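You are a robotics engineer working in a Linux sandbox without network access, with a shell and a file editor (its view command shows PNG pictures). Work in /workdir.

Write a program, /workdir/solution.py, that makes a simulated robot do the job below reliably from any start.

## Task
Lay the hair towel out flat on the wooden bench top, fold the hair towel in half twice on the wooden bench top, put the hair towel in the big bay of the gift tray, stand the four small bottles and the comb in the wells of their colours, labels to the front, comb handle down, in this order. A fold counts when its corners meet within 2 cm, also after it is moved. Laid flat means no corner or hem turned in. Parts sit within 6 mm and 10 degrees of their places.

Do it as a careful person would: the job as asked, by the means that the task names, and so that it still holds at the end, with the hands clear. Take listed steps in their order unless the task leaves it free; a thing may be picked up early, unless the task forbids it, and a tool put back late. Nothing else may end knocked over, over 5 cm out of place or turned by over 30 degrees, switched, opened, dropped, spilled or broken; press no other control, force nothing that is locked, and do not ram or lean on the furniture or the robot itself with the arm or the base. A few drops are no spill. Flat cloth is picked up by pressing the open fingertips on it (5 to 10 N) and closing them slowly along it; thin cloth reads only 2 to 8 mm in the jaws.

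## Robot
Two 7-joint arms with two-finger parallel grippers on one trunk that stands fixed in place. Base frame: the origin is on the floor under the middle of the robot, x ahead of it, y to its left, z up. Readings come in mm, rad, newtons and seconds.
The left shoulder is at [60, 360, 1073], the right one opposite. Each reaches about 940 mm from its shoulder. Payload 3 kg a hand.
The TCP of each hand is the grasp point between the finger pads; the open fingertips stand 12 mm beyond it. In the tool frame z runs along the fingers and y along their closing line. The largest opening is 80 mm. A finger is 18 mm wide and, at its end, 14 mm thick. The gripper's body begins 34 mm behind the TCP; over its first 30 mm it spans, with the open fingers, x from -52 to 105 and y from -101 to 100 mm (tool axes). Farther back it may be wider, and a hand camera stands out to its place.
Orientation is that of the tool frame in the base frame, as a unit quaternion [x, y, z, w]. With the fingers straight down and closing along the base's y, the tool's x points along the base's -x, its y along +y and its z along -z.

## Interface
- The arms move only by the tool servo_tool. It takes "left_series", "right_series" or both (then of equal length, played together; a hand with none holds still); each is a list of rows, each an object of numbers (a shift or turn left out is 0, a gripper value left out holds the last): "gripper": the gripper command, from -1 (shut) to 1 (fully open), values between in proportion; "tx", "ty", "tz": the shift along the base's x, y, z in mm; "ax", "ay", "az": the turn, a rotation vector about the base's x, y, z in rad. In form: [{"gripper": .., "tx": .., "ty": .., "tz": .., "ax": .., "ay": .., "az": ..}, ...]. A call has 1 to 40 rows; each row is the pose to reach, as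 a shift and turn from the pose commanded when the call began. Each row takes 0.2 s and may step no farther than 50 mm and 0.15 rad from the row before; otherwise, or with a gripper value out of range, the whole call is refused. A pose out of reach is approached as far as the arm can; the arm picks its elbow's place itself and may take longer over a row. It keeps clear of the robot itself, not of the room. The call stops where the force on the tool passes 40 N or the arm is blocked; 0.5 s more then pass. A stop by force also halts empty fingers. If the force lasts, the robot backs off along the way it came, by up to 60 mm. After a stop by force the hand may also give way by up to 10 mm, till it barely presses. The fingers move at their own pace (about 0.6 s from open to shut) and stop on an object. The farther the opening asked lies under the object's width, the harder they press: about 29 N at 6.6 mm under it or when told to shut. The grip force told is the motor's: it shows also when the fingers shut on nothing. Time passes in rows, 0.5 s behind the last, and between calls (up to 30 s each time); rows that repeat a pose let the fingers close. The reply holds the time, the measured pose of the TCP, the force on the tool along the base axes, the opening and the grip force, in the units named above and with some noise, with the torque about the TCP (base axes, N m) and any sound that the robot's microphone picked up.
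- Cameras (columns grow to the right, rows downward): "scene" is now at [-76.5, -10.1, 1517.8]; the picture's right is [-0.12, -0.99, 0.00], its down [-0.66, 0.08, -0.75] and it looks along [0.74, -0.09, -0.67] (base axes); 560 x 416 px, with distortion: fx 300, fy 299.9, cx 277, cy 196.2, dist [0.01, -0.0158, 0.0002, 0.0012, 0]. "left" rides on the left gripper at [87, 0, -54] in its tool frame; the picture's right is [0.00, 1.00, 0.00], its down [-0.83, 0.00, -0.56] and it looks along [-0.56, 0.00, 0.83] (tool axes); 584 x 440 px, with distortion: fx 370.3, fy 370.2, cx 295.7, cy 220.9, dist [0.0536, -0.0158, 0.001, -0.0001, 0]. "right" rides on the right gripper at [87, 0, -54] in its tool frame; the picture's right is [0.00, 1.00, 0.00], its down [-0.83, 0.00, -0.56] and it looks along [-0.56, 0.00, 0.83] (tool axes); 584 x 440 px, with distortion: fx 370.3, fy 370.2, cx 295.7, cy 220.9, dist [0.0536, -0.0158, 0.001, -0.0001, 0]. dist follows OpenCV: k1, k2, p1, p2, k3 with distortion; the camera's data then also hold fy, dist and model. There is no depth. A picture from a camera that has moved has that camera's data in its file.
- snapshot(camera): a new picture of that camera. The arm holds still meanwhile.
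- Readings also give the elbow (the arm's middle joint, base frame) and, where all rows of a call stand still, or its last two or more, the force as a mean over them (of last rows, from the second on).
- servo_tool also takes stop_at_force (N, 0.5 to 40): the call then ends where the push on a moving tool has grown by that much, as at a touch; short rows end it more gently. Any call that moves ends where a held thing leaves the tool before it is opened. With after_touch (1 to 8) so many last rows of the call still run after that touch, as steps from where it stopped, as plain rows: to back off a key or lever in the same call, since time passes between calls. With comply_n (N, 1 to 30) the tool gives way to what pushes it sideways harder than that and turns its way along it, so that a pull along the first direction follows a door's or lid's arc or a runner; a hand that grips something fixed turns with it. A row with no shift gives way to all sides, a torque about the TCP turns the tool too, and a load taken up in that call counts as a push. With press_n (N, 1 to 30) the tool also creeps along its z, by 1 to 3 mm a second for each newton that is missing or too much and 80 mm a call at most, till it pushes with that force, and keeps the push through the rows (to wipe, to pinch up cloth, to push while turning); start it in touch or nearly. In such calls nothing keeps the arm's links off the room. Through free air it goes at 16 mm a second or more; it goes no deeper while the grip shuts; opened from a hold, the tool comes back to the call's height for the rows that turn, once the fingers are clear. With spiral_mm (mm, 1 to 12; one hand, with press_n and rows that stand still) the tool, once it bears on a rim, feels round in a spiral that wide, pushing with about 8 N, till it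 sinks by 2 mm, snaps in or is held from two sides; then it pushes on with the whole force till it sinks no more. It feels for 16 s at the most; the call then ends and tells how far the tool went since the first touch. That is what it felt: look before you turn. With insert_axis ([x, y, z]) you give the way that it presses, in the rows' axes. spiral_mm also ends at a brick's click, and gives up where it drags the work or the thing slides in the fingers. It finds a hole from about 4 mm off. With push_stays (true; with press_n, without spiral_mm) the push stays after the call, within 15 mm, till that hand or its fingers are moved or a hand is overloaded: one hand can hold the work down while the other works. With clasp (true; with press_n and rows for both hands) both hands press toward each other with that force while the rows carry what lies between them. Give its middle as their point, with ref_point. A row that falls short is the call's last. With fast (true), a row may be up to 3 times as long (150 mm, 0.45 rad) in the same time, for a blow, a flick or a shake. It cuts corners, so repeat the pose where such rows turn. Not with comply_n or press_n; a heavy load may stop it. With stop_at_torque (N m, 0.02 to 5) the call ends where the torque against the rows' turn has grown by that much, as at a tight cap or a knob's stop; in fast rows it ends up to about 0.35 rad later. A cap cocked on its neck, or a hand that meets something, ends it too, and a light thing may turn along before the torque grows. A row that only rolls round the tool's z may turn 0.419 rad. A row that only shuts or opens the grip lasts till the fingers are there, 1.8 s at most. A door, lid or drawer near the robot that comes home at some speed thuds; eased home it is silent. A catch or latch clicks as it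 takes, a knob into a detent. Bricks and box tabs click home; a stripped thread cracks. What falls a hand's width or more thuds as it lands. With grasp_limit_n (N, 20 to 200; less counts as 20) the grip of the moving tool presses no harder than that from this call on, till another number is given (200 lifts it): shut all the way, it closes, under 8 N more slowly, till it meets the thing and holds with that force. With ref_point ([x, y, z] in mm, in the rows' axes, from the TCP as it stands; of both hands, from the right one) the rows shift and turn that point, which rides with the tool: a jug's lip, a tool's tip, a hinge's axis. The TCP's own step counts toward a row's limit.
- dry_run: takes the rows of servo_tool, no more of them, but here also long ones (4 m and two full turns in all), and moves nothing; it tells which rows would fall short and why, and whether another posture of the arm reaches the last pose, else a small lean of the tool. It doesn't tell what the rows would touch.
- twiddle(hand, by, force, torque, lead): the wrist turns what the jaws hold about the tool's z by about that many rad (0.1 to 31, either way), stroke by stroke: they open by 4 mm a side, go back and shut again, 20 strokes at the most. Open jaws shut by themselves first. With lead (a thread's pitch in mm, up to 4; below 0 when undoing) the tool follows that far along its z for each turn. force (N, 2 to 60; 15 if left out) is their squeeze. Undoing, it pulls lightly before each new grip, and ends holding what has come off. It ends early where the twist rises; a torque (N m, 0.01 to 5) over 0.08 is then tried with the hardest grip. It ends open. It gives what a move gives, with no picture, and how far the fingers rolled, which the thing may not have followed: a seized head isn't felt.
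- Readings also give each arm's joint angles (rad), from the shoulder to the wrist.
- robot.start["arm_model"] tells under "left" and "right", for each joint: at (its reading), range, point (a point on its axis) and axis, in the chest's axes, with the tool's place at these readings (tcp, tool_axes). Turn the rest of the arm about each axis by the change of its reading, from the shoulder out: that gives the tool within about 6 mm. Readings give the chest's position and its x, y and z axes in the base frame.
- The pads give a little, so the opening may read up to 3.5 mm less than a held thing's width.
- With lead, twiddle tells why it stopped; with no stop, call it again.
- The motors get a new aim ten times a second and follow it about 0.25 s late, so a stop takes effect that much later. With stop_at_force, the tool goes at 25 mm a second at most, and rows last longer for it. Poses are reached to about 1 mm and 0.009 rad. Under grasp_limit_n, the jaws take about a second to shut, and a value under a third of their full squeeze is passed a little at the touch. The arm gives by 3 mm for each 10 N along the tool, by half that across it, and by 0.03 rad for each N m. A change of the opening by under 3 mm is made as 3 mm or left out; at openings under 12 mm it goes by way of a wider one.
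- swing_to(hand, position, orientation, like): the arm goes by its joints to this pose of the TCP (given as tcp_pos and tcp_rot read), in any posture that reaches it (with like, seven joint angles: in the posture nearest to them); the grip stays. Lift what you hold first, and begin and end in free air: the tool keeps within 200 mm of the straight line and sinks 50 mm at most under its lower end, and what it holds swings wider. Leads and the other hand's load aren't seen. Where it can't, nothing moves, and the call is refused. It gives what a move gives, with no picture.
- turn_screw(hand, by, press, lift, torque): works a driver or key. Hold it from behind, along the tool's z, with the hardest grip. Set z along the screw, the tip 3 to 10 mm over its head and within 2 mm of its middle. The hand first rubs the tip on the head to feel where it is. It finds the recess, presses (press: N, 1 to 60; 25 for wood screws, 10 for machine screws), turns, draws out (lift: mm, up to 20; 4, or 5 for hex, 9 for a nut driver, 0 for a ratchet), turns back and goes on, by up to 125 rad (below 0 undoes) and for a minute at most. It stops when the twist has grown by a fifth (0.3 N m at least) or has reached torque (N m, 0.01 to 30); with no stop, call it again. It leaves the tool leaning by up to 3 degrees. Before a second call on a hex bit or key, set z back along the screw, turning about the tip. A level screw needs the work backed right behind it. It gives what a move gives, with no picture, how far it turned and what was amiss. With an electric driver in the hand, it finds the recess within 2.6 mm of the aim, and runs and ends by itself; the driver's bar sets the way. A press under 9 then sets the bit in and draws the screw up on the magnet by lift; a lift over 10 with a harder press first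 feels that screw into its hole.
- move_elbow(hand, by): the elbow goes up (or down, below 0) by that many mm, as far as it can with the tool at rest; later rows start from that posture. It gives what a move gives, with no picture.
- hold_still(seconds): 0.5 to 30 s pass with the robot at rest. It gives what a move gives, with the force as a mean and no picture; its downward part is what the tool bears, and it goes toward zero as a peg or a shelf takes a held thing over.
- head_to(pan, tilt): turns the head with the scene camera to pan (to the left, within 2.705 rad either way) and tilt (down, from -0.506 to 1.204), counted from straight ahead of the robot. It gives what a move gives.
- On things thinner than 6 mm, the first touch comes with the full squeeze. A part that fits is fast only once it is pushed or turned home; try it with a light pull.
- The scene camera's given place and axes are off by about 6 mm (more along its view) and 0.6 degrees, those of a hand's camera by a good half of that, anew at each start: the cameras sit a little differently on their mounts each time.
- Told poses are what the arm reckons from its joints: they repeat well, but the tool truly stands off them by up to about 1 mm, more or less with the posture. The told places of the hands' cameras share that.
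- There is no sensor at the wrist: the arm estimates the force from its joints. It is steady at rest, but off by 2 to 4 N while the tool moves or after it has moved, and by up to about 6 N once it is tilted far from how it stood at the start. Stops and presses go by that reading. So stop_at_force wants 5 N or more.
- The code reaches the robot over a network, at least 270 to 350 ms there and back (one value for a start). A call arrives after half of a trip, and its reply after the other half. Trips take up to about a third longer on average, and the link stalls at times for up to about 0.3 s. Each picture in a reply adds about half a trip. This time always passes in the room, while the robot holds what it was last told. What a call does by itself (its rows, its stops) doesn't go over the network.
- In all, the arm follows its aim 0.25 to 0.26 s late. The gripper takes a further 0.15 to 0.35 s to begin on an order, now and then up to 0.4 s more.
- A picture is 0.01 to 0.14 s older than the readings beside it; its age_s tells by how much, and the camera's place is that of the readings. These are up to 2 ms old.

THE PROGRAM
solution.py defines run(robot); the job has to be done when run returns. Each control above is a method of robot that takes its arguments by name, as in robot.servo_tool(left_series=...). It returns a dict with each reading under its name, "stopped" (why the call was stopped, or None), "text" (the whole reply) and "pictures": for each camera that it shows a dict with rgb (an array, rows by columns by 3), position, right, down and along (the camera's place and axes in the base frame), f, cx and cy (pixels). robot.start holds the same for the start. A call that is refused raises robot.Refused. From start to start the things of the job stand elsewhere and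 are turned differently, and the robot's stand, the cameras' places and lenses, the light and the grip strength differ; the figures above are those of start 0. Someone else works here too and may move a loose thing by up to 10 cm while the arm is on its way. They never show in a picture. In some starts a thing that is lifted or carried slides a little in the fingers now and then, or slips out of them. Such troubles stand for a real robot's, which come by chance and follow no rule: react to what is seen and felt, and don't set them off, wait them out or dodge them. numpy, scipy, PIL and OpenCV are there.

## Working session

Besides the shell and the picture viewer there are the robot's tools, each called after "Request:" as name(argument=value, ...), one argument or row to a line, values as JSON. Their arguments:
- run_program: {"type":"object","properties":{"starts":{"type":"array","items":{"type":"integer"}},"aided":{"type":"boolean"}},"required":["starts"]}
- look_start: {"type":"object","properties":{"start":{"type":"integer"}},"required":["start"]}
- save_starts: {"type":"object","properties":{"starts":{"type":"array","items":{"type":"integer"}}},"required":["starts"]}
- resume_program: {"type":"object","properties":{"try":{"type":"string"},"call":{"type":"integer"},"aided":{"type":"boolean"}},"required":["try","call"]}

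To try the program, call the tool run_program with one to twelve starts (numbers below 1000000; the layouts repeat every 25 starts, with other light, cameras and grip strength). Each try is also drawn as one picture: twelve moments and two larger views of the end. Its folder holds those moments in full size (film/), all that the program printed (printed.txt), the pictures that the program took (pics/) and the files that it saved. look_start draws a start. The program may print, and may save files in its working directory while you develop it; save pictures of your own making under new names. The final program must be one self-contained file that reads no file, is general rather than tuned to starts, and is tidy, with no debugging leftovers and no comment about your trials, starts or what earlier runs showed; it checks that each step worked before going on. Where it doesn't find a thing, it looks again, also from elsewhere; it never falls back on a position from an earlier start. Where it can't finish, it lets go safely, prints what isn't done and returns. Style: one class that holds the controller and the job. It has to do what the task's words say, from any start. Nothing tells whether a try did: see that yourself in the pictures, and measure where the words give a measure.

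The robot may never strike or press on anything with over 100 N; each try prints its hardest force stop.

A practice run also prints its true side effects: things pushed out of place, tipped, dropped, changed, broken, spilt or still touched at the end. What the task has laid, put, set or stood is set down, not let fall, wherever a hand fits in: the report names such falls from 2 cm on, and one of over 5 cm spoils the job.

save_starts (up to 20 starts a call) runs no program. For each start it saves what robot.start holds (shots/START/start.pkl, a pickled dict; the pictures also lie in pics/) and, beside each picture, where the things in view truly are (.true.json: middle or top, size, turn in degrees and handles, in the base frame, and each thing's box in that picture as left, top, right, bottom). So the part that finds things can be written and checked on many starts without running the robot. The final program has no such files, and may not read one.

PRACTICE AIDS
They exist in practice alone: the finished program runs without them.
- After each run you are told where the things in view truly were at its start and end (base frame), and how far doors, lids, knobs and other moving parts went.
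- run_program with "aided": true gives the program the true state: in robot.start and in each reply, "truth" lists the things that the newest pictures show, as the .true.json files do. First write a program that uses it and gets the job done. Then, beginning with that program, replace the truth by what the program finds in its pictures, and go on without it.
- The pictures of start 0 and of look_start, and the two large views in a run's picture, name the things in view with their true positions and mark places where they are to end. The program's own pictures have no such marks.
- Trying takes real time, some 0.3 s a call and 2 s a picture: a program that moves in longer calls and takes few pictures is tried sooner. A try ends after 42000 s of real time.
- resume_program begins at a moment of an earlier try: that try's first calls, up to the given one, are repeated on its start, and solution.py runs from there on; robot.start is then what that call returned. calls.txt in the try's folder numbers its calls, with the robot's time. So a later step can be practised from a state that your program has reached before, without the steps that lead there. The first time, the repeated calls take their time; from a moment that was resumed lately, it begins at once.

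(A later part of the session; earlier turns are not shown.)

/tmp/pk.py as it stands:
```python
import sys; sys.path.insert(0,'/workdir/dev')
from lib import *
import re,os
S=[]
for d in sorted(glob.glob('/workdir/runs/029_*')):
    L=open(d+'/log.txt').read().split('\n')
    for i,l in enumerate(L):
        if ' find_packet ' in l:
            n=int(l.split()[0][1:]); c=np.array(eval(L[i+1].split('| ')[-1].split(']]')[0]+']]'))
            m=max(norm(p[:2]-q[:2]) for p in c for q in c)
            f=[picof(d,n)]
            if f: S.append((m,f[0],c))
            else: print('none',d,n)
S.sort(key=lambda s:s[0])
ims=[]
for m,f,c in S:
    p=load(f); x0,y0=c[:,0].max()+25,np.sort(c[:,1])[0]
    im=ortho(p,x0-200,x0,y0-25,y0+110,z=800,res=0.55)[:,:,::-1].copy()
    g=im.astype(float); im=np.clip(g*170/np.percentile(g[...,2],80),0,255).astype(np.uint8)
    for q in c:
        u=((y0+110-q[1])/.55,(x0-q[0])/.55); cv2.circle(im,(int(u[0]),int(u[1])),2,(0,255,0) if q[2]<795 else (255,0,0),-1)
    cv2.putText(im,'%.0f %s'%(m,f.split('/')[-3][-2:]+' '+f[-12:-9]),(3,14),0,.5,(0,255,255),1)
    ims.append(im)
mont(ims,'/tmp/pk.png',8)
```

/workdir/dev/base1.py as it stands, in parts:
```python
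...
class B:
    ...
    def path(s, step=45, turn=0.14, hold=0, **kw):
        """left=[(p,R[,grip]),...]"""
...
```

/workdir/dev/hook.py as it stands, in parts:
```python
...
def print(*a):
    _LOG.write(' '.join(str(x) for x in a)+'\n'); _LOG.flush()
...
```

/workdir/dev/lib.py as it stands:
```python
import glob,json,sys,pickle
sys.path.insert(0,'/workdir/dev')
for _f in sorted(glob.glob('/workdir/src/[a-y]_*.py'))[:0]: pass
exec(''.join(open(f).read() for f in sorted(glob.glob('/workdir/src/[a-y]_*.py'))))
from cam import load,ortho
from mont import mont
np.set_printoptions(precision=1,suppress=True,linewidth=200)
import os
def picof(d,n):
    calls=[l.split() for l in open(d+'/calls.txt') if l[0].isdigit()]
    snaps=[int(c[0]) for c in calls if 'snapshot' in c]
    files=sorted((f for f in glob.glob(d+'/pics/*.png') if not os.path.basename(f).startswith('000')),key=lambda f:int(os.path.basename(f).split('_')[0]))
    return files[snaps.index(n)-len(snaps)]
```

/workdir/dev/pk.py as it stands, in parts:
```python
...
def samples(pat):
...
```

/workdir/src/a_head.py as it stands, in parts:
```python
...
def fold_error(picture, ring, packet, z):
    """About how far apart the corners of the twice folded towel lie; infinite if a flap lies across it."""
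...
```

View /tmp/m.png

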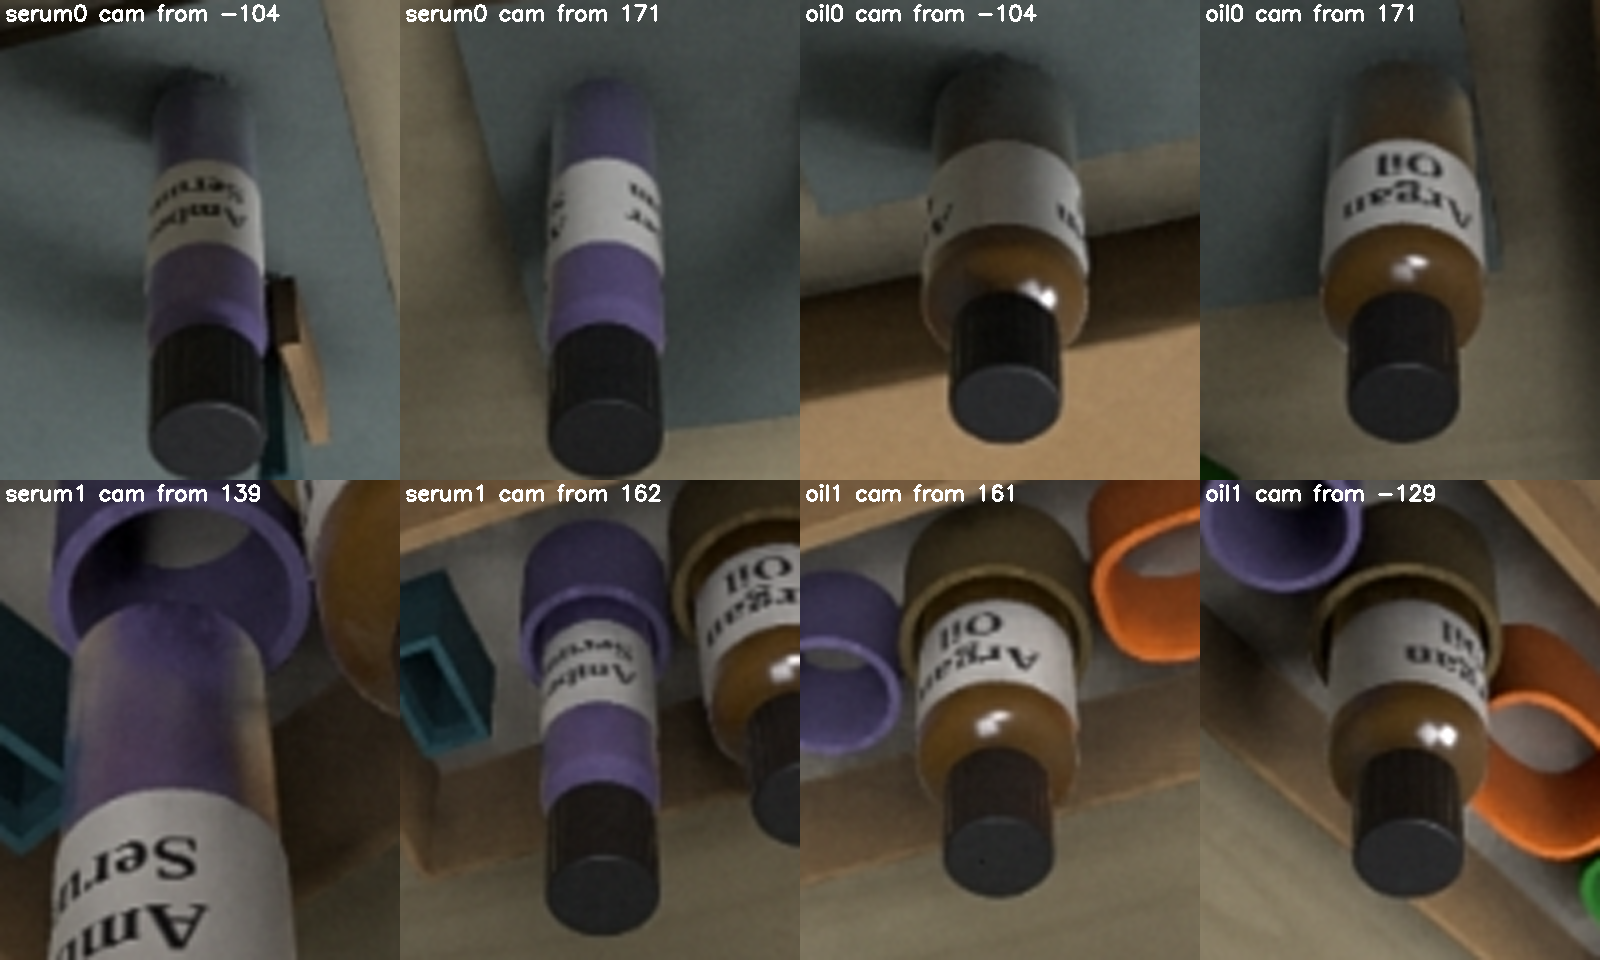

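```bash
cd /workdir; grep -n "guesses" src/b_see.py; cut -c1-210 runs/035_start120/log.txt | grep -v '^  free\|^  search' | tail -60
```

```text
205:    """Fits an item from several first guesses; returns the most convincing pose and its merit."""
213:    def guesses(item, heights, directions, spins, count):
223:        found = best_fit(sunk(item), guesses(sunk(item), (BOARD,), [(0., 0., 1.)], 45, 10), pictures, (4, 4, 0, 0, 0, 15))
225:        found = best_fit(item, guesses(item, (BOARD / 2,), [(0., 0., 1.)], 45, 3), pictures, (4, 4, 4, 0, 0, 15 * (item.squareness > 2)))
228:        lying = best_fit(item, guesses(item, levels, level, 90, 4), pictures, (5, 5, 5, 4, 4, 4 * (item.squareness > 2)))
  not kept serum [-5.4, -4.0, 0.0] 0.05
  not kept comb [1.2, -3.5, 0.0] 0.15
  inspect shampoo [645.7, -390.8, 788.0] [0.0, 0.0, 57.3] 128.84 0.50 0.00 0 | T [646.0, -390.0] z788.0 y-140.0 t0
PLAN shampoo 7.50 37.00 [0.0, 0.0, 78.0] [[645.7, -390.8, 866.0] -51.16 [4.7, -5.8] None] [[832.8, -164.4, 862.0] -0.01 [7.5, -0.0] None]
  hover shampoo [-1.3, 0.6, 0.0] 0.51 | T [646.0, -390.0] z788.0 y-140.0 t0
  shut 36.90 37.00 21.60 [0.4, 0.3, 0.1]
  held shampoo [-0.4, -0.6, 0.0] [-1.1, -0.5, -0.0] 0.61 [832.5, -164.7, 819.6] | T [832.0, -165.0] z819.0 y-89.0 t0
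  tray [-0.1, -0.0, 0.0] 0.64 [832.6, -164.5, 784.0]
  down  [-0.1, 0.1, 0.0] [0.60 0.10 2.30]
#44 t102 transfer  -> None | w 80.1 49.9 | 
  inspect shampoo [833.1, -163.2, 784.0] [-1.0, -1.2, 57.3] -175.81 0.58 0.00 0 | T [832.0, -164.0] z784.0 y-89.0 t0
  inspect hair oil [586.7, -391.5, 788.0] [0.0, 0.0, 57.3] 59.00 0.35 11.28 59.00 | T [587.0, -391.0] z788.0 y60.0 t0
PLAN hair oil 1.07 28 [0.0, 0.0, 55.0] [[586.7, -391.5, 843.0] -76.00 [0.0, 0.0] None] [[832.9, -257.5, 839.0] 45.15 [0.0, 0.0] None]
  hover hair oil [-1.3, -0.4, 0.0] 0.28 | T [587.0, -391.0] z788.0 y60.0 t0
  shut 27.30 28 21.80 [0.5, 0.0, 0.5]
  held hair oil [1.0, -0.7, 0.0] [-0.1, -0.5, -0.0] 0.38 [832.2, -257.1, 820.0] | T [832.0, -258.0] z820.0 y-179.0 t0
  tray [0.4, 0.3, 0.0] 0.62 [833.2, -257.1, 784.0]
  down  [0.1, -0.0, 0.1] [0.70 3.00 0.70]
#68 t150 transfer  -> None | w 80.1 40.3 | 
  inspect hair oil [833.0, -257.4, 784.0] [-1.6, -0.4, 57.3] -179.86 0.49 6.93 0.00 | T [832.0, -258.0] z784.0 y-179.0 t0
  inspect conditioner [627.7, -495.4, 788.0] [0.0, 0.0, 57.3] 165.85 0.72 0.00 0 | T [628.0, -495.0] z788.0 y-105.0 t0
PLAN conditioner 5.23 23.00 [0.0, 0.0, 78.0] [[627.7, -495.4, 866.0] 75.85 [1.8, 7.3] None] [[833.2, -213.1, 862.0] 90.03 [-0.0, 7.5] None]
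  hover conditioner [0.9, -0.3, 0.0] 0.67 | T [628.0, -495.0] z788.0 y-105.0 t0
  shut 22.90 23.00 21.60 [0.4, 0.4, -0.1]
  held conditioner [1.2, -0.7, 0.0] [-0.2, 0.1, -0.0] 0.58 [833.5, -213.7, 819.9] | T [834.0, -213.0] z820.0 y-90.0 t1
  tray [-0.4, 0.8, 0.0] 0.43 [832.8, -212.3, 784.0]
  down  [-0.8, 0.3, -0.2] [0.50 0.80 -0.50]
#92 t196 transfer  -> None | w 80.1 35.9 | 
  inspect conditioner [832.4, -210.8, 784.0] [-0.8, -0.7, 57.3] -176.89 0.66 0.00 0 | T [832.0, -211.0] z784.0 y-90.0 t0
  inspect comb [570.0, -463.8, 800.5] [1.7, -56.8, 7.0] -177.32 0.42 0.00 0 | T [572.0, -531.0] z788.0 y80.0 t90
  inspect serum [557.9, -528.7, 798.6] [-11.1, -55.9, -5.6] -4.22 0.58 19.62 39.00 | T [549.0, -572.0] z775.0 y-4.0 t97
PLAN serum 171.93 18 [-6.7, 5.4, 84.2] [[541.5, -611.7, 798.9] 79.09 [-5.1, 6.7] None] [[663.4, -44.3, 798.0] 90.31 [-6.3, 5.6] None]
  hover serum [0.8, -0.2, 0.1] 0.45 | T [549.0, -572.0] z775.0 y-4.0 t97
  shut 16.60 18 22.30 [-0.1, -0.1, 0.2]
  held serum [1.0, 0.1, -1.0] [-0.7, -0.1, 0.7] 0.34 [662.9, 40.9, 833.5] | T [663.0, -4.0] z810.0 y5.0 t96
  down  [-0.4, -0.1, 1.2] [-3.00 0.60 1.70]
#120 t249 transfer  -> None | w 80.1 29.6 | 
  inspect serum [662.0, 39.9, 794.8] [-0.3, -57.2, -2.8] 3.05 0.50 17.36 1.00 | T [662.0, -4.0] z775.0 y4.0 t94
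  inspect serum [662.2, 39.9, 794.6] [-0.2, -57.2, -2.9] 3.28 0.50 16.42 0.00 | T [662.0, -4.0] z775.0 y4.0 t94
PLAN serum 159.43 20 [-5.4, 4.5, 63.6] [[661.9, -24.0, 798.4] 89.90 [-5.3, 2.9] None] [[733.4, -23.4, 797.3] 90.14 [-5.3, 2.9] None]
  hover serum [1.1, -0.0, 0.1] 0.51 | T [662.0, -4.0] z775.0 y4.0 t94
  shut 18.70 20 21.90 [-0.0, 0.3, 0.2]
  held serum [0.9, -0.0, 0.4] [-0.4, -0.0, 1.0] 0.37 [732.9, 40.7, 828.7] | T [733.0, -3.0] z810.0 y3.0 t93
  down  [0.6, 0.7, 2.1] [0.70 2.10 5.10]
#144 t297 transfer  -> None | w 80.1 31.7 | 
  inspect serum [731.4, 42.4, 798.3] [4.6, -56.4, -8.7] 7.33 0.12 15.81 33.00 | T [747.0, -3.0] z776.0 y173.0 t90
  not kept serum [8.6, -0.1, 1.4] 0.37
  hunt serum [762.5, -339.6, 821.7] [0.9, 0.4, -0.0] 0.07
  hunt serum [839.1, -298.8, 784.0] [-0.1, -0.0, 1.0] 0.01
  hunt serum [738.9, -40.7, 797.1] [0.2, 1.0, -0.1] 0.56
  inspect serum [743.2, -39.7, 790.5] [6.0, 57.0, 0.2] 173.55 0.44 17.67 21.00 | T [747.0, -3.0] z776.0 y173.0 t90
  inspect comb [568.1, -463.3, 802.2] [2.5, -57.2, 1.6] -177.48 0.60 0.00 0 | T [572.0, -531.0] z788.0 y86.0 t90
PLAN comb 18.71 6.00 [0.0, -5.0, 112.0] [[573.0, -575.0, 810.3] -87.38 [-1.7, 43.4] None] [[828.2, -325.3, 896.0] 0.19 [45.0, 0.2] None]
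  hover comb [-1.3, -0.1, -0.4] 0.33 | T [572.0, -531.0] z788.0 y86.0 t90
  shut 6.00 6.00 21.80 [0.2, -0.2, 1.1]
  held comb [-0.4, -1.1, -0.0] [-0.0, 0.1, 0.0] 0.37 [832.3, -324.8, 819.8] | T [836.0, -325.0] z820.0 y0.0 t2
  tray [-1.9, 0.7, 0.0] 0.34 [831.3, -324.6, 784.0]
  down  [-0.2, -0.1, 0.4] [0.20 0.10 0.20]
#181 t377 transfer  -> None | w 80.1 19.0 | 
  inspect comb [831.1, -325.3, 784.0] [0.2, 0.1, 57.3] -90.89 0.46 0.00 0 | T [835.0, -324.0] z784.0 y-1.0 t0
```

```bash
cd /workdir; for k in 101 108 110 116 119; do echo == $k; cut -c1-190 runs/035_start$k/log.txt | grep 'PLAN\|held\|down\|tray\|Stand\|stopped' | cut -c1-170| head -32; done | head -120
```

```text
== 101
#13 t29 measure_tray [] -> None | w 80.0 80.0 | 
tray [704.6, -239.8, 780.0] -0.08 mount [1.6712277440144787, -0.4406200995496925, 5.084656364170931, -0.4019245558234769, 0.5780307632149605, -0.37989472423376586] cast (
PLAN hair oil 1.35 28 [0.0, 0.0, 55.0] [[563.8, -624.1, 835.0] 25.00 [0.0, 0.0] None] [[833.3, -257.1, 839.0] -0.08 [0.0, 0.0] None]
  held hair oil [1.0, -0.4, -0.0] [-0.4, 0.4, -0.0] 0.45 [833.0, -257.3, 819.8] | T [833.0, -257.0] z820.0 y1.0 t0
  tray [-0.3, -0.3, 0.0] 0.69 [833.1, -257.5, 784.0]
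  down  [0.3, -0.1, -0.0] [0.50 0.90 -0.40]
PLAN shampoo 7.50 37.00 [0.0, 0.0, 78.0] [[753.8, -407.4, 858.0] 121.25 [-3.9, 6.4] None] [[833.3, -164.5, 862.0] -0.12 [7.5, -0.0] None]
  held shampoo [-1.6, 0.2, -0.0] [-0.1, -0.0, -0.0] 0.40 [833.6, -164.2, 820.6] | T [834.0, -164.0] z820.0 y-88.0 t0
  tray [-1.4, 0.4, 0.0] 0.65 [831.9, -164.1, 784.0]
  down  [-0.1, 0.4, -0.1] [0.70 -0.50 -1.60]
PLAN conditioner 16.53 23.00 [0.0, 0.0, 86.0] [[628.0, -494.9, 874.0] 76.23 [7.1, 29.1] None] [[831.9, -213.1, 870.0] 90.04 [-0.0, 30.0] None]
  held conditioner [0.5, -0.3, 0.0] [0.1, -0.1, -0.0] 0.46 [831.7, -213.8, 819.1] | T [832.0, -214.0] z817.0 y-90.0 t0
  tray [1.5, 0.4, 0.0] 0.43 [833.4, -212.7, 784.0]
  down  [-0.2, -0.6, 2.4] [-0.60 0.30 3.10]
PLAN serum 10.24 18 [0.0, 0.0, 85.0] [[568.0, -514.8, 873.0] 47.00 [0.0, 0.0] None] [[833.5, -291.5, 869.0] -44.91 [0.0, 0.0] None]
  held serum [0.3, -0.3, 0.0] [-1.1, 0.4, -0.0] 0.40 [833.8, -291.5, 819.7] | T [834.0, -291.0] z820.0 y178.0 t0
  tray [-1.0, -0.9, 0.0] 0.58 [832.6, -292.4, 784.0]
  down  [-0.0, -0.1, 0.3] [0.00 0.20 0.10]
PLAN comb 3.34 6.00 [0.0, -5.0, 112.0] [[568.2, -450.5, 900.0] -91.23 [0.4, -0.0] None] [[827.4, -326.6, 896.0] -0.26 [0.0, 0.0] None]
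  held comb [-1.2, 0.1, -0.0] [0.0, 0.0, 0.0] 0.41 [832.6, -326.7, 819.5] | T [836.0, -326.0] z819.0 y0.0 t0
  tray [0.4, 0.4, 0.0] 0.65 [832.8, -326.3, 784.0]
  down  [-0.3, -0.8, 0.1] [0.20 0.40 1.50]
== 108
#13 t31 measure_tray [] -> None | w 80.1 80.1 | 
tray [703.9, -240.3, 780.0] 0.10 mount [-0.382717295433455, 1.308491133898093, 2.488769113271564, -0.2631955385632198, 0.461582682624598, -0.07318311067511626] cast (np.f
PLAN hair oil 0.99 28 [0.0, 0.0, 55.0] [[588.4, -618.1, 835.0] 48.00 [0.0, 0.0] None] [[832.7, -257.1, 839.0] 45.10 [0.0, 0.0] None]
  held hair oil [0.2, 0.0, 0.0] [-1.3, -1.1, -0.0] 0.40 [832.6, -257.3, 819.2] | T [833.0, -257.0] z817.0 y1.0 t0
  tray [0.3, -0.1, 0.0] 0.62 [833.0, -257.2, 784.0]
   #31 stopped stopped in row 13 (right hand): the force on the tool changed by as much as was asked; the commanded pose now 
  down stopped in row 13 (r [0.7, 0.2, 2.2] [-2.00 0.50 -0.10]
PLAN shampoo 10.00 37.00 [0.0, 0.0, 78.0] [[714.7, -447.7, 858.0] 142.78 [-11.9, 9.1] None] [[832.9, -164.2, 862.0] 0.03 [15.0, 0.0] None]
  held shampoo [0.2, -0.5, 0.0] [-1.8, 0.2, -0.0] 0.46 [833.4, -164.3, 819.6] | T [833.0, -164.0] z819.0 y-89.0 t0
  tray [0.2, -0.2, 0.0] 0.62 [833.1, -164.4, 784.0]
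  down  [0.1, -0.6, 0.4] [-1.20 0.70 -1.10]
PLAN conditioner 61.13 37.00 [0.0, 0.0, 78.0] [[627.4, -494.8, 866.0] -13.01 [-36.5, 8.4] None] [[663.6, -41.3, 858.0] -30.00 [-32.5, 18.8] None]
Standing the things in their wells: the conditioner is not where it was.
PLAN conditioner 61.01 37.00 [0.0, 0.0, 78.0] [[627.4, -495.0, 866.0] -13.67 [-36.4, 8.9] None] [[663.6, -41.3, 858.0] -30.00 [-32.5, 18.8] None]
Standing the things in their wells: the conditioner is not where it was.
PLAN conditioner 60.97 37.00 [0.0, 0.0, 78.0] [[627.5, -495.1, 866.0] -13.96 [-36.4, 9.0] None] [[663.6, -41.3, 858.0] -30.00 [-32.5, 18.8] None]
Standing the things in their wells: the conditioner is not where it was.
PLAN conditioner 61.27 37.00 [0.0, 0.0, 78.0] [[627.3, -495.1, 866.0] -14.03 [-36.4, 9.1] None] [[663.6, -41.3, 858.0] -30.00 [-32.5, 18.8] None]
Standing the things in their wells: the conditioner is not where it was.
PLAN conditioner 60.97 37.00 [0.0, 0.0, 78.0] [[627.5, -495.1, 866.0] -13.74 [-36.4, 8.9] None] [[663.6, -41.3, 858.0] -30.00 [-32.5, 18.8] None]
Standing the things in their wells: the conditioner is not where it was.
PLAN conditioner 61.09 37.00 [0.0, 0.0, 78.0] [[627.4, -495.1, 866.0] -13.56 [-36.5, 8.8] None] [[663.6, -41.3, 858.0] -30.00 [-32.5, 18.8] None]
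Standing the things in their wells: the conditioner is not where it was.
PLAN conditioner 60.90 37.00 [0.0, 0.0, 78.0] [[627.5, -495.1, 866.0] -13.90 [-36.4, 9.0] None] [[663.6, -41.3, 858.0] -30.00 [-32.5, 18.8] None]
Standing the things in their wells: the conditioner is not where it was.
PLAN conditioner 61.00 37.00 [0.0, 0.0, 78.0] [[627.5, -495.0, 866.0] -14.08 [-36.4, 9.1] None] [[663.6, -41.3, 858.0] -30.00 [-32.5, 18.8] None]
Standing the things in their wells: the conditioner is not where it was.
== 110
#13 t30 measure_tray [] -> None | w 80.1 80.1 | 
tray [705.0, -240.3, 780.0] -0.11 mount [-2.3951071004386857, 0.4542453883670392, -3.740633943295564, -0.06304255170674798, 0.018533912694517714, 0.0907456959871358] cast
PLAN hair oil 1.54 28 [0.0, 0.0, 55.0] [[744.5, -497.7, 835.0] 29.00 [0.0, 0.0] None] [[833.7, -257.6, 839.0] -15.11 [0.0, 0.0] None]
  held hair oil [0.7, -0.5, 0.0] [-0.5, -0.0, -0.0] 0.44 [834.3, -258.0, 820.8] | T [833.0, -257.0] z821.0 y-180.0 t0
  tray [-0.4, -0.4, 0.0] 0.72 [833.3, -258.0, 784.0]
  down  [0.1, 0.3, -0.0] [0.50 -0.10 1.10]
PLAN shampoo 13.85 37.00 [0.0, 0.0, 78.0] [[642.3, -385.6, 866.0] -97.15 [0.9, 7.4] None] [[833.4, -165.0, 862.0] 179.93 [7.5, -0.0] None]
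  held shampoo [0.3, 1.7, -0.0] [0.6, -0.2, -0.0] 0.76 [833.1, -165.2, 819.3] | T [833.0, -164.0] z819.0 y-89.0 t0
  tray [-1.5, 2.0, 0.0] 0.68 [831.9, -163.0, 784.0]
  down  [0.4, 0.1, 0.0] [0.10 0.60 0.60]
PLAN conditioner 16.29 23.00 [0.0, 0.0, 86.0] [[628.2, -495.2, 874.0] 76.57 [7.0, 29.2] None] [[832.1, -212.0, 870.0] 90.25 [-0.1, 30.0] None]
  held conditioner [0.6, -1.2, 0.0] [0.4, -0.9, -0.0] 0.49 [831.4, -212.8, 819.6] | T [832.0, -213.0] z819.0 y-91.0 t0
  tray [1.2, -0.7, 0.0] 0.49 [833.3, -212.7, 784.0]
  down  [0.1, 0.1, 0.7] [0.00 0.70 1.10]
PLAN serum 10.39 18 [0.0, 0.0, 85.0] [[568.1, -514.9, 873.0] 42.00 [5.6, 5.0] None] [[833.7, -291.5, 869.0] -44.72 [5.3, -5.3] None]
  held serum [1.0, -0.8, 0.0] [-0.9, 0.3, -0.0] 0.39 [833.6, -291.8, 819.4] | T [833.0, -291.0] z819.0 y-177.0 t0
  tray [-0.9, -0.7, 0.0] 0.61 [832.8, -292.2, 784.0]
  down  [0.6, -0.2, -0.1] [-0.20 0.30 2.10]
PLAN comb 3.19 6.00 [0.0, -5.0, 112.0] [[568.4, -450.7, 900.0] -91.16 [0.5, -0.0] None] [[828.0, -326.4, 896.0] 0.35 [0.0, 0.0] None]
  held comb [0.3, -0.1, 0.0] [-0.0, -0.0, -0.0] 0.45 [832.8, -326.6, 819.8] | T [835.0, -327.0] z819.0 y0.0 t1
  tray [0.4, 0.8, 0.0] 0.66 [833.4, -325.6, 784.0]
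  down  [0.3, -0.6, 0.1] [-1.10 0.20 1.20]
== 116
#13 t30 measure_tray [] -> None | w 80.0 80.0 | 
tray [705.4, -340.1, 780.0] -0.12 mount [-1.2037912982758603, 0.6513493794605982, -1.9379351685823312, 0.21578179270445663, 0.20645984355957409, -0.11130160815879613] cas
PLAN hair oil 0.00 28 [0.0, 0.0, 55.0] [[706.9, -655.9, 835.0] 20.00 [0.0, 0.0] None] [[834.2, -357.5, 839.0] -15.12 [0.0, 0.0] None]
  held hair oil [2.2, -0.2, -0.0] [0.1, -0.9, -0.0] 0.39 [833.9, -358.1, 819.7] | T [833.0, -357.0] z820.0 y2.0 t1
  tray [-0.0, -0.4, 0.0] 0.68 [834.2, -357.8, 784.0]
  down  [-0.2, 0.3, 0.1] [-1.70 -1.30 1.50]
PLAN shampoo 1.48 23.00 [0.0, 0.0, 78.0] [[531.3, -692.9, 858.0] 84.75 [0.0, 0.0] None] [[834.4, -264.8, 862.0] 89.87 [0.0, 0.0] None]
  held shampoo [0.1, 1.1, 0.0] [0.5, -0.2, -0.0] 0.65 [833.8, -264.7, 819.8] | T [834.0, -265.0] z820.0 y-92.0 t1
  tray [-1.7, 2.5, 0.0] 0.59 [832.7, -262.3, 784.0]
  down  [0.3, -0.7, 0.2] [-0.80 -0.70 0.60]
PLAN conditioner 17.15 23.00 [0.0, 0.0, 86.0] [[628.8, -595.2, 874.0] 75.78 [7.4, 29.1] None] [[832.6, -311.3, 870.0] 89.94 [0.0, 30.0] None]
  held conditioner [0.2, -1.6, 0.0] [0.5, 0.1, -0.0] 0.48 [832.5, -311.2, 819.2] | T [832.0, -311.0] z819.0 y-91.0 t1
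  tray [0.6, -1.0, 0.0] 0.34 [833.2, -312.3, 784.0]
  down  [0.4, 0.0, 0.1] [0.50 0.80 0.40]
PLAN serum 10.89 18 [0.0, 0.0, 85.0] [[569.0, -615.3, 873.0] 29.00 [19.7, 10.9] None] [[833.2, -391.1, 869.0] -60.01 [11.2, -19.5] None]
  held serum [1.1, -1.9, -0.0] [0.1, -0.3, -0.0] 0.38 [832.9, -391.3, 819.6] | T [832.0, -390.0] z820.0 y-179.0 t0
  tray [-0.0, 0.1, 0.0] 0.46 [833.2, -391.0, 784.0]
  down  [0.3, -0.1, 0.2] [-0.10 -0.90 -0.80]
PLAN comb 1.47 6.00 [0.0, -5.0, 112.0] [[569.0, -550.8, 900.0] -90.74 [0.3, -0.0] None] [[828.3, -425.2, 896.0] 0.27 [0.0, 0.0] None]
  held comb [1.5, -0.3, 0.0] [0.0, -0.1, 0.0] 0.47 [833.5, -426.0, 819.7] | T [836.0, -426.0] z819.0 y0.0 t0
  tray [0.3, 1.5, 0.0] 0.60 [833.7, -423.7, 784.0]
  down  [-0.8, 0.0, -0.1] [-0.40 0.80 0.80]
== 119
#13 t30 measure_tray [] -> None | w 80.0 80.0 | 
tray [704.3, -190.1, 780.0] -0.17 mount [0.07140984004317752, 3.045569408976055, -1.6970895560602313, -0.26558981918332103, 0.07913630943203687, 0.11378569225796956] cast
PLAN shampoo 17.00 23.00 [0.0, 0.0, 78.0] [[731.3, -464.7, 858.0] 10.56 [14.7, 2.7] None] [[833.3, -114.5, 862.0] 89.83 [0.0, 15.0] None]
  held shampoo [0.3, 0.5, 0.0] [0.2, -1.4, -0.0] 0.75 [833.2, -114.3, 820.1] | T [833.0, -114.0] z820.0 y-88.0 t0
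  tray [-0.0, 0.7, 0.0] 0.57 [833.3, -113.9, 784.0]
  down  [1.0, -0.7, 0.9] [0.00 -0.10 1.90]
PLAN hair oil 2.50 28 [0.0, 0.0, 55.0] [[743.3, -385.1, 835.0] -53.00 [-4.5, 6.0] None] [[833.2, -206.9, 839.0] 134.96 [5.3, -5.3] None]
  held hair oil [-0.1, 0.2, 0.0] [0.7, -0.2, -0.0] 0.30 [833.0, -206.8, 819.7] | T [834.0, -207.0] z820.0 y-178.0 t0
  tray [0.7, -0.0, 0.0] 0.47 [833.9, -206.9, 784.0]
  down  [0.6, -0.1, 0.3] [-0.30 -0.80 2.30]
PLAN conditioner 16.57 23.00 [0.0, 0.0, 86.0] [[624.6, -438.6, 874.0] 78.31 [6.1, 29.4] None] [[834.6, -162.9, 870.0] 89.11 [0.5, 30.0] None]
  held conditioner [-0.0, 1.2, 0.0] [0.2, -1.5, -0.0] 0.47 [833.9, -162.8, 820.8] | T [834.0, -162.0] z821.0 y-92.0 t0
  tray [0.6, -0.2, 0.0] 0.35 [835.2, -163.1, 784.0]
  down  [0.4, 0.2, 0.8] [-1.50 -2.20 1.30]
PLAN serum 10.77 18 [0.0, 0.0, 85.0] [[565.1, -460.2, 873.0] 32.00 [12.7, 7.9] None] [[835.8, -241.9, 869.0] -59.55 [7.6, -12.9] None]
  held serum [1.3, -2.9, 0.0] [-1.2, 1.2, -0.0] 0.38 [835.8, -241.5, 819.9] | T [836.0, -242.0] z819.0 y-180.0 t0
  tray [-1.3, -1.3, 0.0] 0.49 [834.5, -243.2, 784.0]
  down  [0.2, 0.1, 0.2] [-0.30 -1.80 3.50]
PLAN comb 3.90 6.00 [0.0, -5.0, 112.0] [[564.9, -395.9, 899.9] 68.92 [3.0, -0.4] None] [[829.2, -277.4, 896.0] 179.46 [0.0, 0.0] None]
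   #124 stopped stopped in row 18 (right hand): the force on the tool passed its limit at 64 N (the readings are from after th
  held comb [0.7, 0.9, 0.0] [0.1, -0.0, 0.0] 0.00 [567.8, -401.1, 823.4] | T [563.0, -403.0] z834.0 y-111.0 t3
  down  [0.0, -0.6, 0.2] [0.00 -1.80 1.20]
```

```bash
cd /workdir; cut -c1-210 runs/035_start120/log.txt | grep -v '^  free' | head -22; cat dev/b4.py | head -30; cat runs/035_start120/calls.txt | head -32 | cut -c1-150
```

```text
rough [712.0, -232.0, 780.0]
#13 t30 measure_tray [] -> None | w 80.1 80.1 | 
tray [704.0, -240.3, 780.0] -0.01 mount [-0.6255842107262174, 1.8265060970747469, -8.306352561117155, -0.6280584764266466, 0.10219339048250067, 0.49097014804866657] cast (np.float32(-0.010306992), np.float32(-0
  search serum [567.4, -515.2, 789.3] [0.0, 0.0, 1.0] 0.00 0.44
  search hair oil [586.2, -392.1, 789.5] [0.0, 0.0, 1.0] 0.00 0.32
  search shampoo [645.2, -390.4, 788.1] [0.0, 0.0, 1.0] 130.66 0.58
  search conditioner [627.2, -495.6, 788.6] [0.0, 0.0, 1.0] 167.00 0.62
  search comb [629.6, -499.5, 788.0] [0.0, 0.0, 1.0] 10.33 0.21
  inspect shampoo [645.6, -390.7, 788.0] [0.0, 0.0, 57.3] 128.56 0.53 0.00 0 | T [646.0, -390.0] z788.0 y-140.0 t0
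PLAN shampoo 7.50 37.00 [0.0, 0.0, 78.0] [[645.6, -390.7, 866.0] -51.44 [4.7, -5.9] None] [[832.8, -164.4, 862.0] -0.01 [7.5, -0.0] None]
  hover shampoo [-1.4, 0.4, 0.0] 0.50 | T [646.0, -390.0] z788.0 y-140.0 t0
   #24 stopped stopped in row 3 (right hand): the force on the tool changed by as much as was asked; the commanded pose now l
#24 t57 transfer  -> !! stopped in row 3 (right hand): the force on the tool changed | w 80.1 51.0 | 
Standing the things in their wells: stopped in row 3 (right hand): the force on the tool changed by as much as was asked; the commanded pose now lies on the row's line, as far along as the tool got.
  not kept serum [-5.4, -4.0, 0.0] 0.05
  search serum [557.4, -528.4, 799.6] [-0.2, -1.0, -0.1] 81.04 0.60
  not kept comb [1.2, -3.5, 0.0] 0.15
  search comb [567.0, -462.6, 808.1] [0.1, -1.0, 0.1] 3.13 0.68
  inspect shampoo [645.7, -390.8, 788.0] [0.0, 0.0, 57.3] 128.84 0.50 0.00 0 | T [646.0, -390.0] z788.0 y-140.0 t0
PLAN shampoo 7.50 37.00 [0.0, 0.0, 78.0] [[645.7, -390.8, 866.0] -51.16 [4.7, -5.8] None] [[832.8, -164.4, 862.0] -0.01 [7.5, -0.0] None]
  hover shampoo [-1.3, 0.6, 0.0] 0.51 | T [646.0, -390.0] z788.0 y-140.0 t0
  shut 36.90 37.00 21.60 [0.4, 0.3, 0.1]
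def run(robot):
    j=Dev(robot); j.restore()
    for k,F in enumerate((60.,25.,25.,25.)):
        j.call('servo_tool',right_series=[{'gripper':-1.}]*2,grasp_limit_n=F)
        p=j.tcp('right'); print(F,j.gap('right'),j.state['right_grip_force'])
        try:
            j.rise(p[2]+150); j.picture('right'); print(j.gap('right'),j.tr(SHAMPOO))
            j.go({'right':Aim(p,None,j.tilt('right'))},step=20.,rest=1); j.release(23.)
        except Setback as e:
            j.picture('right'); print(e,j.tcp('right')-p,j.tr(SHAMPOO)); break
1 2.9 s servo_tool
2 4.4 s head_to
3 4.7 s snapshot
4 11.7 s servo_tool
5 12.0 s snapshot
6 15.6 s servo_tool
7 15.8 s snapshot
8 21.8 s servo_tool
9 22.1 s snapshot
10 27.1 s servo_tool
11 27.4 s snapshot
12 30.2 s servo_tool
13 30.5 s snapshot
14 33.9 s servo_tool
15 34.2 s snapshot
16 37.4 s servo_tool
17 37.7 s snapshot
18 45.2 s servo_tool
19 45.5 s snapshot
20 49.0 s servo_tool
21 49.3 s snapshot
22 54.4 s servo_tool
23 54.7 s snapshot
24 57.4 s servo_tool
25 59.0 s servo_tool
26 61.8 s servo_tool
27 62.1 s snapshot
28 65.3 s servo_tool
29 65.7 s snapshot
30 72.6 s servo_tool
31 72.9 s snapshot
32 76.4 s servo_tool
```

```bash
cd /workdir; grep -h RES runs/042*/log.txt | cut -c1-120; grep -h "find_packet" runs/042_start20[0-6]/log.txt | sed 's/.*| w[^|]*|//' | head -30; cat dev/pk.py
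```

```text
RES n95 lay 128s fold 9 edge 12 laid 10 [ 1 -2] end 10 [ 1 -2]
RES n208 lay 230s fold 10 edge 11 laid 11 [ 1 -1] end 11 [ 1 -1]
RES n402 lay 498s fold 11 edge 12 laid 11 [1 0] end 11 [1 0]
RES n107 lay 147s fold 11 edge 12 laid 14 [ 3 -6] end 14 [ 0 -3]
RES n208 lay 193s fold 10 edge 9 laid 12 [ 0 -1] end 12 [ 0 -1]
RES n321 lay 227s fold 13 edge 13 laid 16 [ 0 -3] end 16 [ 0 -3]
RES n102 lay 139s fold 11 edge 12 laid 11 [1 0] end 11 [1 0]
RES n281 lay 425s fold 14 edge 13 laid 18 [-1  2] end 18 [-1  2]
RES n460 lay 426s fold 14 edge 15 laid 12 [-3  0] end 12 [-3  0]
RES n116 lay 185s fold 27 edge 26 laid 27 [ 1 -1] end 27 [ 1 -1]
RES n282 lay 392s fold 34 edge 34 laid 36 [ 0 -2] FAILED the towel is not folded evenly
RES n467  FAILED the towel could not be laid flat
RES n102 lay 143s fold 13 edge 14 laid 15 [ 1 -3] end 15 [ 1 -3]
RES n239 lay 283s fold 12 edge 12 laid 15 [ 5 -2] end 14 [ 0 -2]
RES n432 lay 473s fold 32 edge 30 laid 27 [ 2 -3] end 27 [ 2 -3]
RES n102 lay 133s fold 25 edge 23 laid 24 [ 2 -4] end 24 [ 2 -4]
RES n221 lay 227s fold 27 edge 26 laid 29 [1 0] FAILED the towel is not folded evenly
RES n392 lay 411s fold 12 edge 12 laid 14 [-1 -1] end 14 [-1 -1]
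RES n107 lay 158s fold 8 edge 9 laid 13 [2 0] end 13 [2 0]
RES n291 lay 435s fold 13 edge 14 laid 13 [0 0] end 13 [0 0]
RES n428 lay 299s fold 14 edge 15 laid 14 [0 0] end 15 [-1  0]
RES n95 lay 126s fold 9 edge 9 laid 12 [0 0] end 12 [0 0]
RES n249 lay 362s fold 8 edge 9 laid 12 [0 0] end 12 [0 0]
RES n388 lay 312s fold 7 edge 8 laid 12 [0 1] end 12 [0 1]
RES n102 lay 144s fold 29 edge 29 laid 29 [ 1 -3] end 29 [ 1 -3]
RES n247 lay 330s fold 11 edge 11 laid 16 [1 0] end 16 [1 0]
RES n454 lay 518s fold 10 edge 9 laid 12 [ 1 -1] end 12 [ 1 -1]
RES n132 lay 221s fold 11 edge 12 laid 12 [ 2 -1] end 12 [ 2 -1]
RES n272 lay 304s fold 21 edge 19 laid 16 [-1 -2] end 16 [-1 -2]
RES n404 lay 278s fold 15 edge 14 laid 13 [ 1 -2] end 13 [ 1 -2]
RES n102 lay 146s fold 9 edge 10 laid 13 [ 1 -3] end 13 [ 1 -3]
RES n275 lay 411s fold 18 edge 16 laid 24 [ 0 -2] end 24 [ 0 -2]
RES n394 lay 247s fold 10 edge 12 laid 14 [ 0 -3] end 14 [ 0 -3]
RES n296 lay 711s fold 10 edge 11 laid 9 [ 0 -1] end 9 [ 0 -1]
RES n468 lay 405s fold 10 edge 11 laid 12 [ 0 -2] end 12 [ 0 -2]
RES n684 lay 537s fold 9 edge 9 laid 14 [1 0] end 14 [1 0]
 [[847, -52, 783], [844, -54, 803], [848, -61, 795], [848, -59, 789]] 0.26 MAX 9.1
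 [[501, -32, 777], [496, -29, 802], [489, -33, 792], [492, -32, 786]] 0.26 MAX 12.0
 [[571, -407, 787], [571, -408, 807], [562, -408, 800], [561, -407, 794]] 0.25 MAX 10.0
 [[844, -52, 807], [847, -50, 783], [843, -59, 788], [848, -59, 798]] 0.27 MAX 9.8
 [[498, -28, 803], [502, -31, 781], [493, -26, 784], [491, -32, 795]] 0.26 MAX 11.0
 [[572, -406, 811], [571, -408, 787], [561, -403, 792], [562, -408, 803]] 0.26 MAX 11.4
 [[847, -49, 783], [843, -55, 801], [848, -60, 795], [847, -58, 789]] 0.26 MAX 11.0
 [[501, -30, 780], [493, -25, 799], [489, -30, 791], [491, -29, 785]] 0.26 MAX 12.0
 [[571, -404, 787], [569, -405, 805], [563, -407, 799], [560, -403, 794]] 0.26 MAX 11.0
 [[843, -60, 787], [847, -60, 796], [838, -53, 803], [848, -50, 784]] 0.26 MAX 11.4
 [[489, -27, 782], [487, -31, 792], [494, -22, 800], [499, -32, 782]] 0.27 MAX 12.0
 [[559, -302, 791], [559, -307, 800], [571, -302, 807], [570, -310, 789]] 0.26 MAX 13.6
 [[560, -307, 791], [561, -313, 800], [573, -308, 807], [572, -315, 789]] 0.26 MAX 14.4
 [[844, -58, 799], [842, -62, 788], [846, -53, 783], [840, -52, 806]] 0.26 MAX 10.2
 [[493, -30, 796], [491, -28, 784], [499, -32, 779], [499, -27, 805]] 0.26 MAX 8.9
 [[562, -305, 803], [559, -303, 792], [570, -306, 787], [571, -305, 809]] 0.26 MAX 12.2
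 [[838, -52, 806], [845, -52, 783], [842, -60, 787], [844, -64, 797]] 0.26 MAX 13.4
 [[502, -27, 806], [503, -34, 782], [495, -30, 785], [490, -32, 794]] 0.26 MAX 13.2
 [[572, -302, 812], [567, -309, 787], [558, -304, 792], [557, -306, 801]] 0.26 MAX 15.5
 [[852, -58, 787], [857, -60, 796], [850, -54, 803], [855, -49, 783]] 0.27 MAX 11.2
 [[497, -34, 787], [495, -40, 795], [501, -33, 802], [507, -39, 783]] 0.27 MAX 12.0
 [[561, -301, 791], [562, -306, 801], [570, -302, 807], [570, -307, 788]] 0.26 MAX 10.8
 [[841, -49, 783], [844, -51, 797], [846, -54, 790], [832, -56, 790]] 0.27 MAX 14.1
 [[505, -30, 783], [502, -33, 797], [500, -34, 790], [497, -21, 790]] 0.26 MAX 13.3
 [[567, -303, 787], [566, -307, 800], [564, -306, 794], [557, -291, 796]] 0.26 MAX 18.4
 [[851, -53, 802], [853, -47, 783], [848, -56, 788], [853, -61, 797]] 0.27 MAX 14.0
 [[503, -32, 802], [510, -34, 783], [501, -28, 787], [495, -33, 797]] 0.27 MAX 15.0
 [[565, -305, 808], [565, -306, 787], [558, -300, 792], [553, -304, 802]] 0.26 MAX 12.2
 [[840, -63, 788], [842, -56, 797], [846, -37, 800], [845, -54, 785]] 0.27 MAX 26.7
 [[494, -23, 786], [501, -26, 796], [519, -29, 800], [503, -28, 784]] 0.27 MAX 25.7
import sys; sys.path.insert(0,'/workdir/dev')
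from lib import *
def samples(pat):
    S=[]
    for f in sorted(glob.glob('/workdir/runs/%s/packet_*.pk'%pat)):
        d=pickle.load(open(f,'rb')); p=d['pic']; p['rgb']=cv2.imdecode(p['rgb'],1)
        g=Box(*d['guess']); c=np.array(d['truth']['hair towel']['own_corners']); c=c[np.argsort(c[:,2])]
        ring=towel_outline(p,g.middle-240,g.middle+240,d['floor']+14)
        b=box_round(ring,direction(wrap(cv2.minAreaRect(ring.astype(np.float32))[2],heading(g.along),90.)))
        kind='bay' if d['floor']>781 else 'fold' if abs(g.along[1])>.5 else 'edge'
        S.append(dict(name=f.split('start')[1].replace('/packet','')[:-3],p=p,ring=ring,box=b,c=c,kind=kind,floor=d['floor'],m=max(norm(a[:2]-q[:2]) for a in c for q in c),ctr=np.array(d['truth']['hair towel']['centre'])))
    return S
def crop(s,res=.4,ext=(-12,62)):
    b=s['box']; side=right_of(b.along); o=b.middle-b.length/2*b.along+b.width/2*side
    u=np.arange(ext[0],ext[1],res); G=o+u[:,None,None]*b.along-u[None,:,None]*side
    uv=project(s['p'],at_height(G,s['floor']+20)).astype(np.float32)
    im=cv2.remap(s['p']['rgb'],uv,None,cv2.INTER_CUBIC)[:,:,::-1].astype(float)
    im=np.clip(im*190/np.percentile(im[...,2],80),0,255).astype(np.uint8).copy()
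    for k,q in enumerate(s['c']):
        e=s['p']['position']; q=e+(q-e)*(s['floor']+20-e[2])/(q[2]-e[2])
        cv2.circle(im,(int((-(q[:2]-o)@side-ext[0])/res),int(((q[:2]-o)@b.along-ext[0])/res)),2,[(0,255,0),(0,255,255),(255,255,0),(255,0,0)][k],-1)
    cv2.putText(im,'%.0f %s'%(s['m'],s['name']),(3,im.shape[0]-5),0,.45,(0,255,255),1)
    return im
if __name__=='__main__':
    S=samples(sys.argv[1])
    for kind in ('fold','bay'):
        T=sorted([s for s in S if s['kind']==kind],key=lambda s:s['m'])
        mont([crop(s) for s in T],'/tmp/%s.png'%kind,10)
        print(kind,[(int(s['m']),int(s['box'].length),int(s['box'].width)) for s in T])
        print(np.mean([(s['box'].middle-s['ctr'][:2])@np.array([s['box'].along,right_of(s['box'].along)]).T for s in T if s['m']<20],0))
```

```bash
cd /workdir; cat > /tmp/u.py <<'E'
import sys; sys.path.insert(0,'/workdir/dev')
from pk import *
S=samples('04[12]*')
for kind in ('fold','edge','bay'):
    T=sorted([s for s in S if s['kind']==kind],key=lambda s:s['m'])
    print(kind,' '.join('%.0f/%.0f/%.0f'%(s['m'],min(99,fold_error(s['p'],s['ring'],s['box'],s['floor']+20)),s['box'].length) for s in T))
E
python3 /tmp/u.py
```

```text
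fold 7/11/216 8/8/210 8/11/216 9/6/211 9/12/215 9/12/218 9/8/214 10/8/215 10/9/216 10/14/218 10/6/219 10/10/212 10/8/213 11/6/214 11/6/214 11/7/212 11/8/215 11/15/215 12/11/214 12/9/216 13/8/213 13/6/213 13/12/219 14/12/210 14/8/217 14/6/214 15/15/212 18/19/223 21/21/214 25/99/221 27/30/223 27/99/227 29/33/225 32/32/221 34/36/224
edge 8/11/216 9/11/216 9/4/214 9/7/214 9/9/213 9/10/216 9/3/215 10/10/214 11/8/215 11/5/215 11/5/217 11/8/214 11/3/216 12/6/214 12/5/215 12/6/213 12/6/215 12/6/215 12/8/217 12/5/214 12/5/213 13/11/217 13/2/214 14/7/215 14/4/216 14/13/214 15/11/218 15/7/219 16/17/221 19/18/215 23/99/221 26/28/222 26/28/226 29/32/224 30/28/222 34/36/225
bay 9/8/220 10/11/219 11/13/221 11/13/220 11/13/220 12/13/219 12/15/222 12/15/223 12/14/222 12/10/225 12/9/219 12/14/222 12/13/221 12/9/221 13/12/219 13/12/218 13/15/220 13/12/220 14/11/221 14/9/222 14/17/223 14/13/218 14/15/220 14/16/222 14/10/219 15/13/219 15/9/219 15/16/221 16/14/221 16/19/221 16/15/219 18/16/222 24/23/230 24/99/226 27/28/229 27/99/227 29/99/234 29/32/228 36/36/234
```

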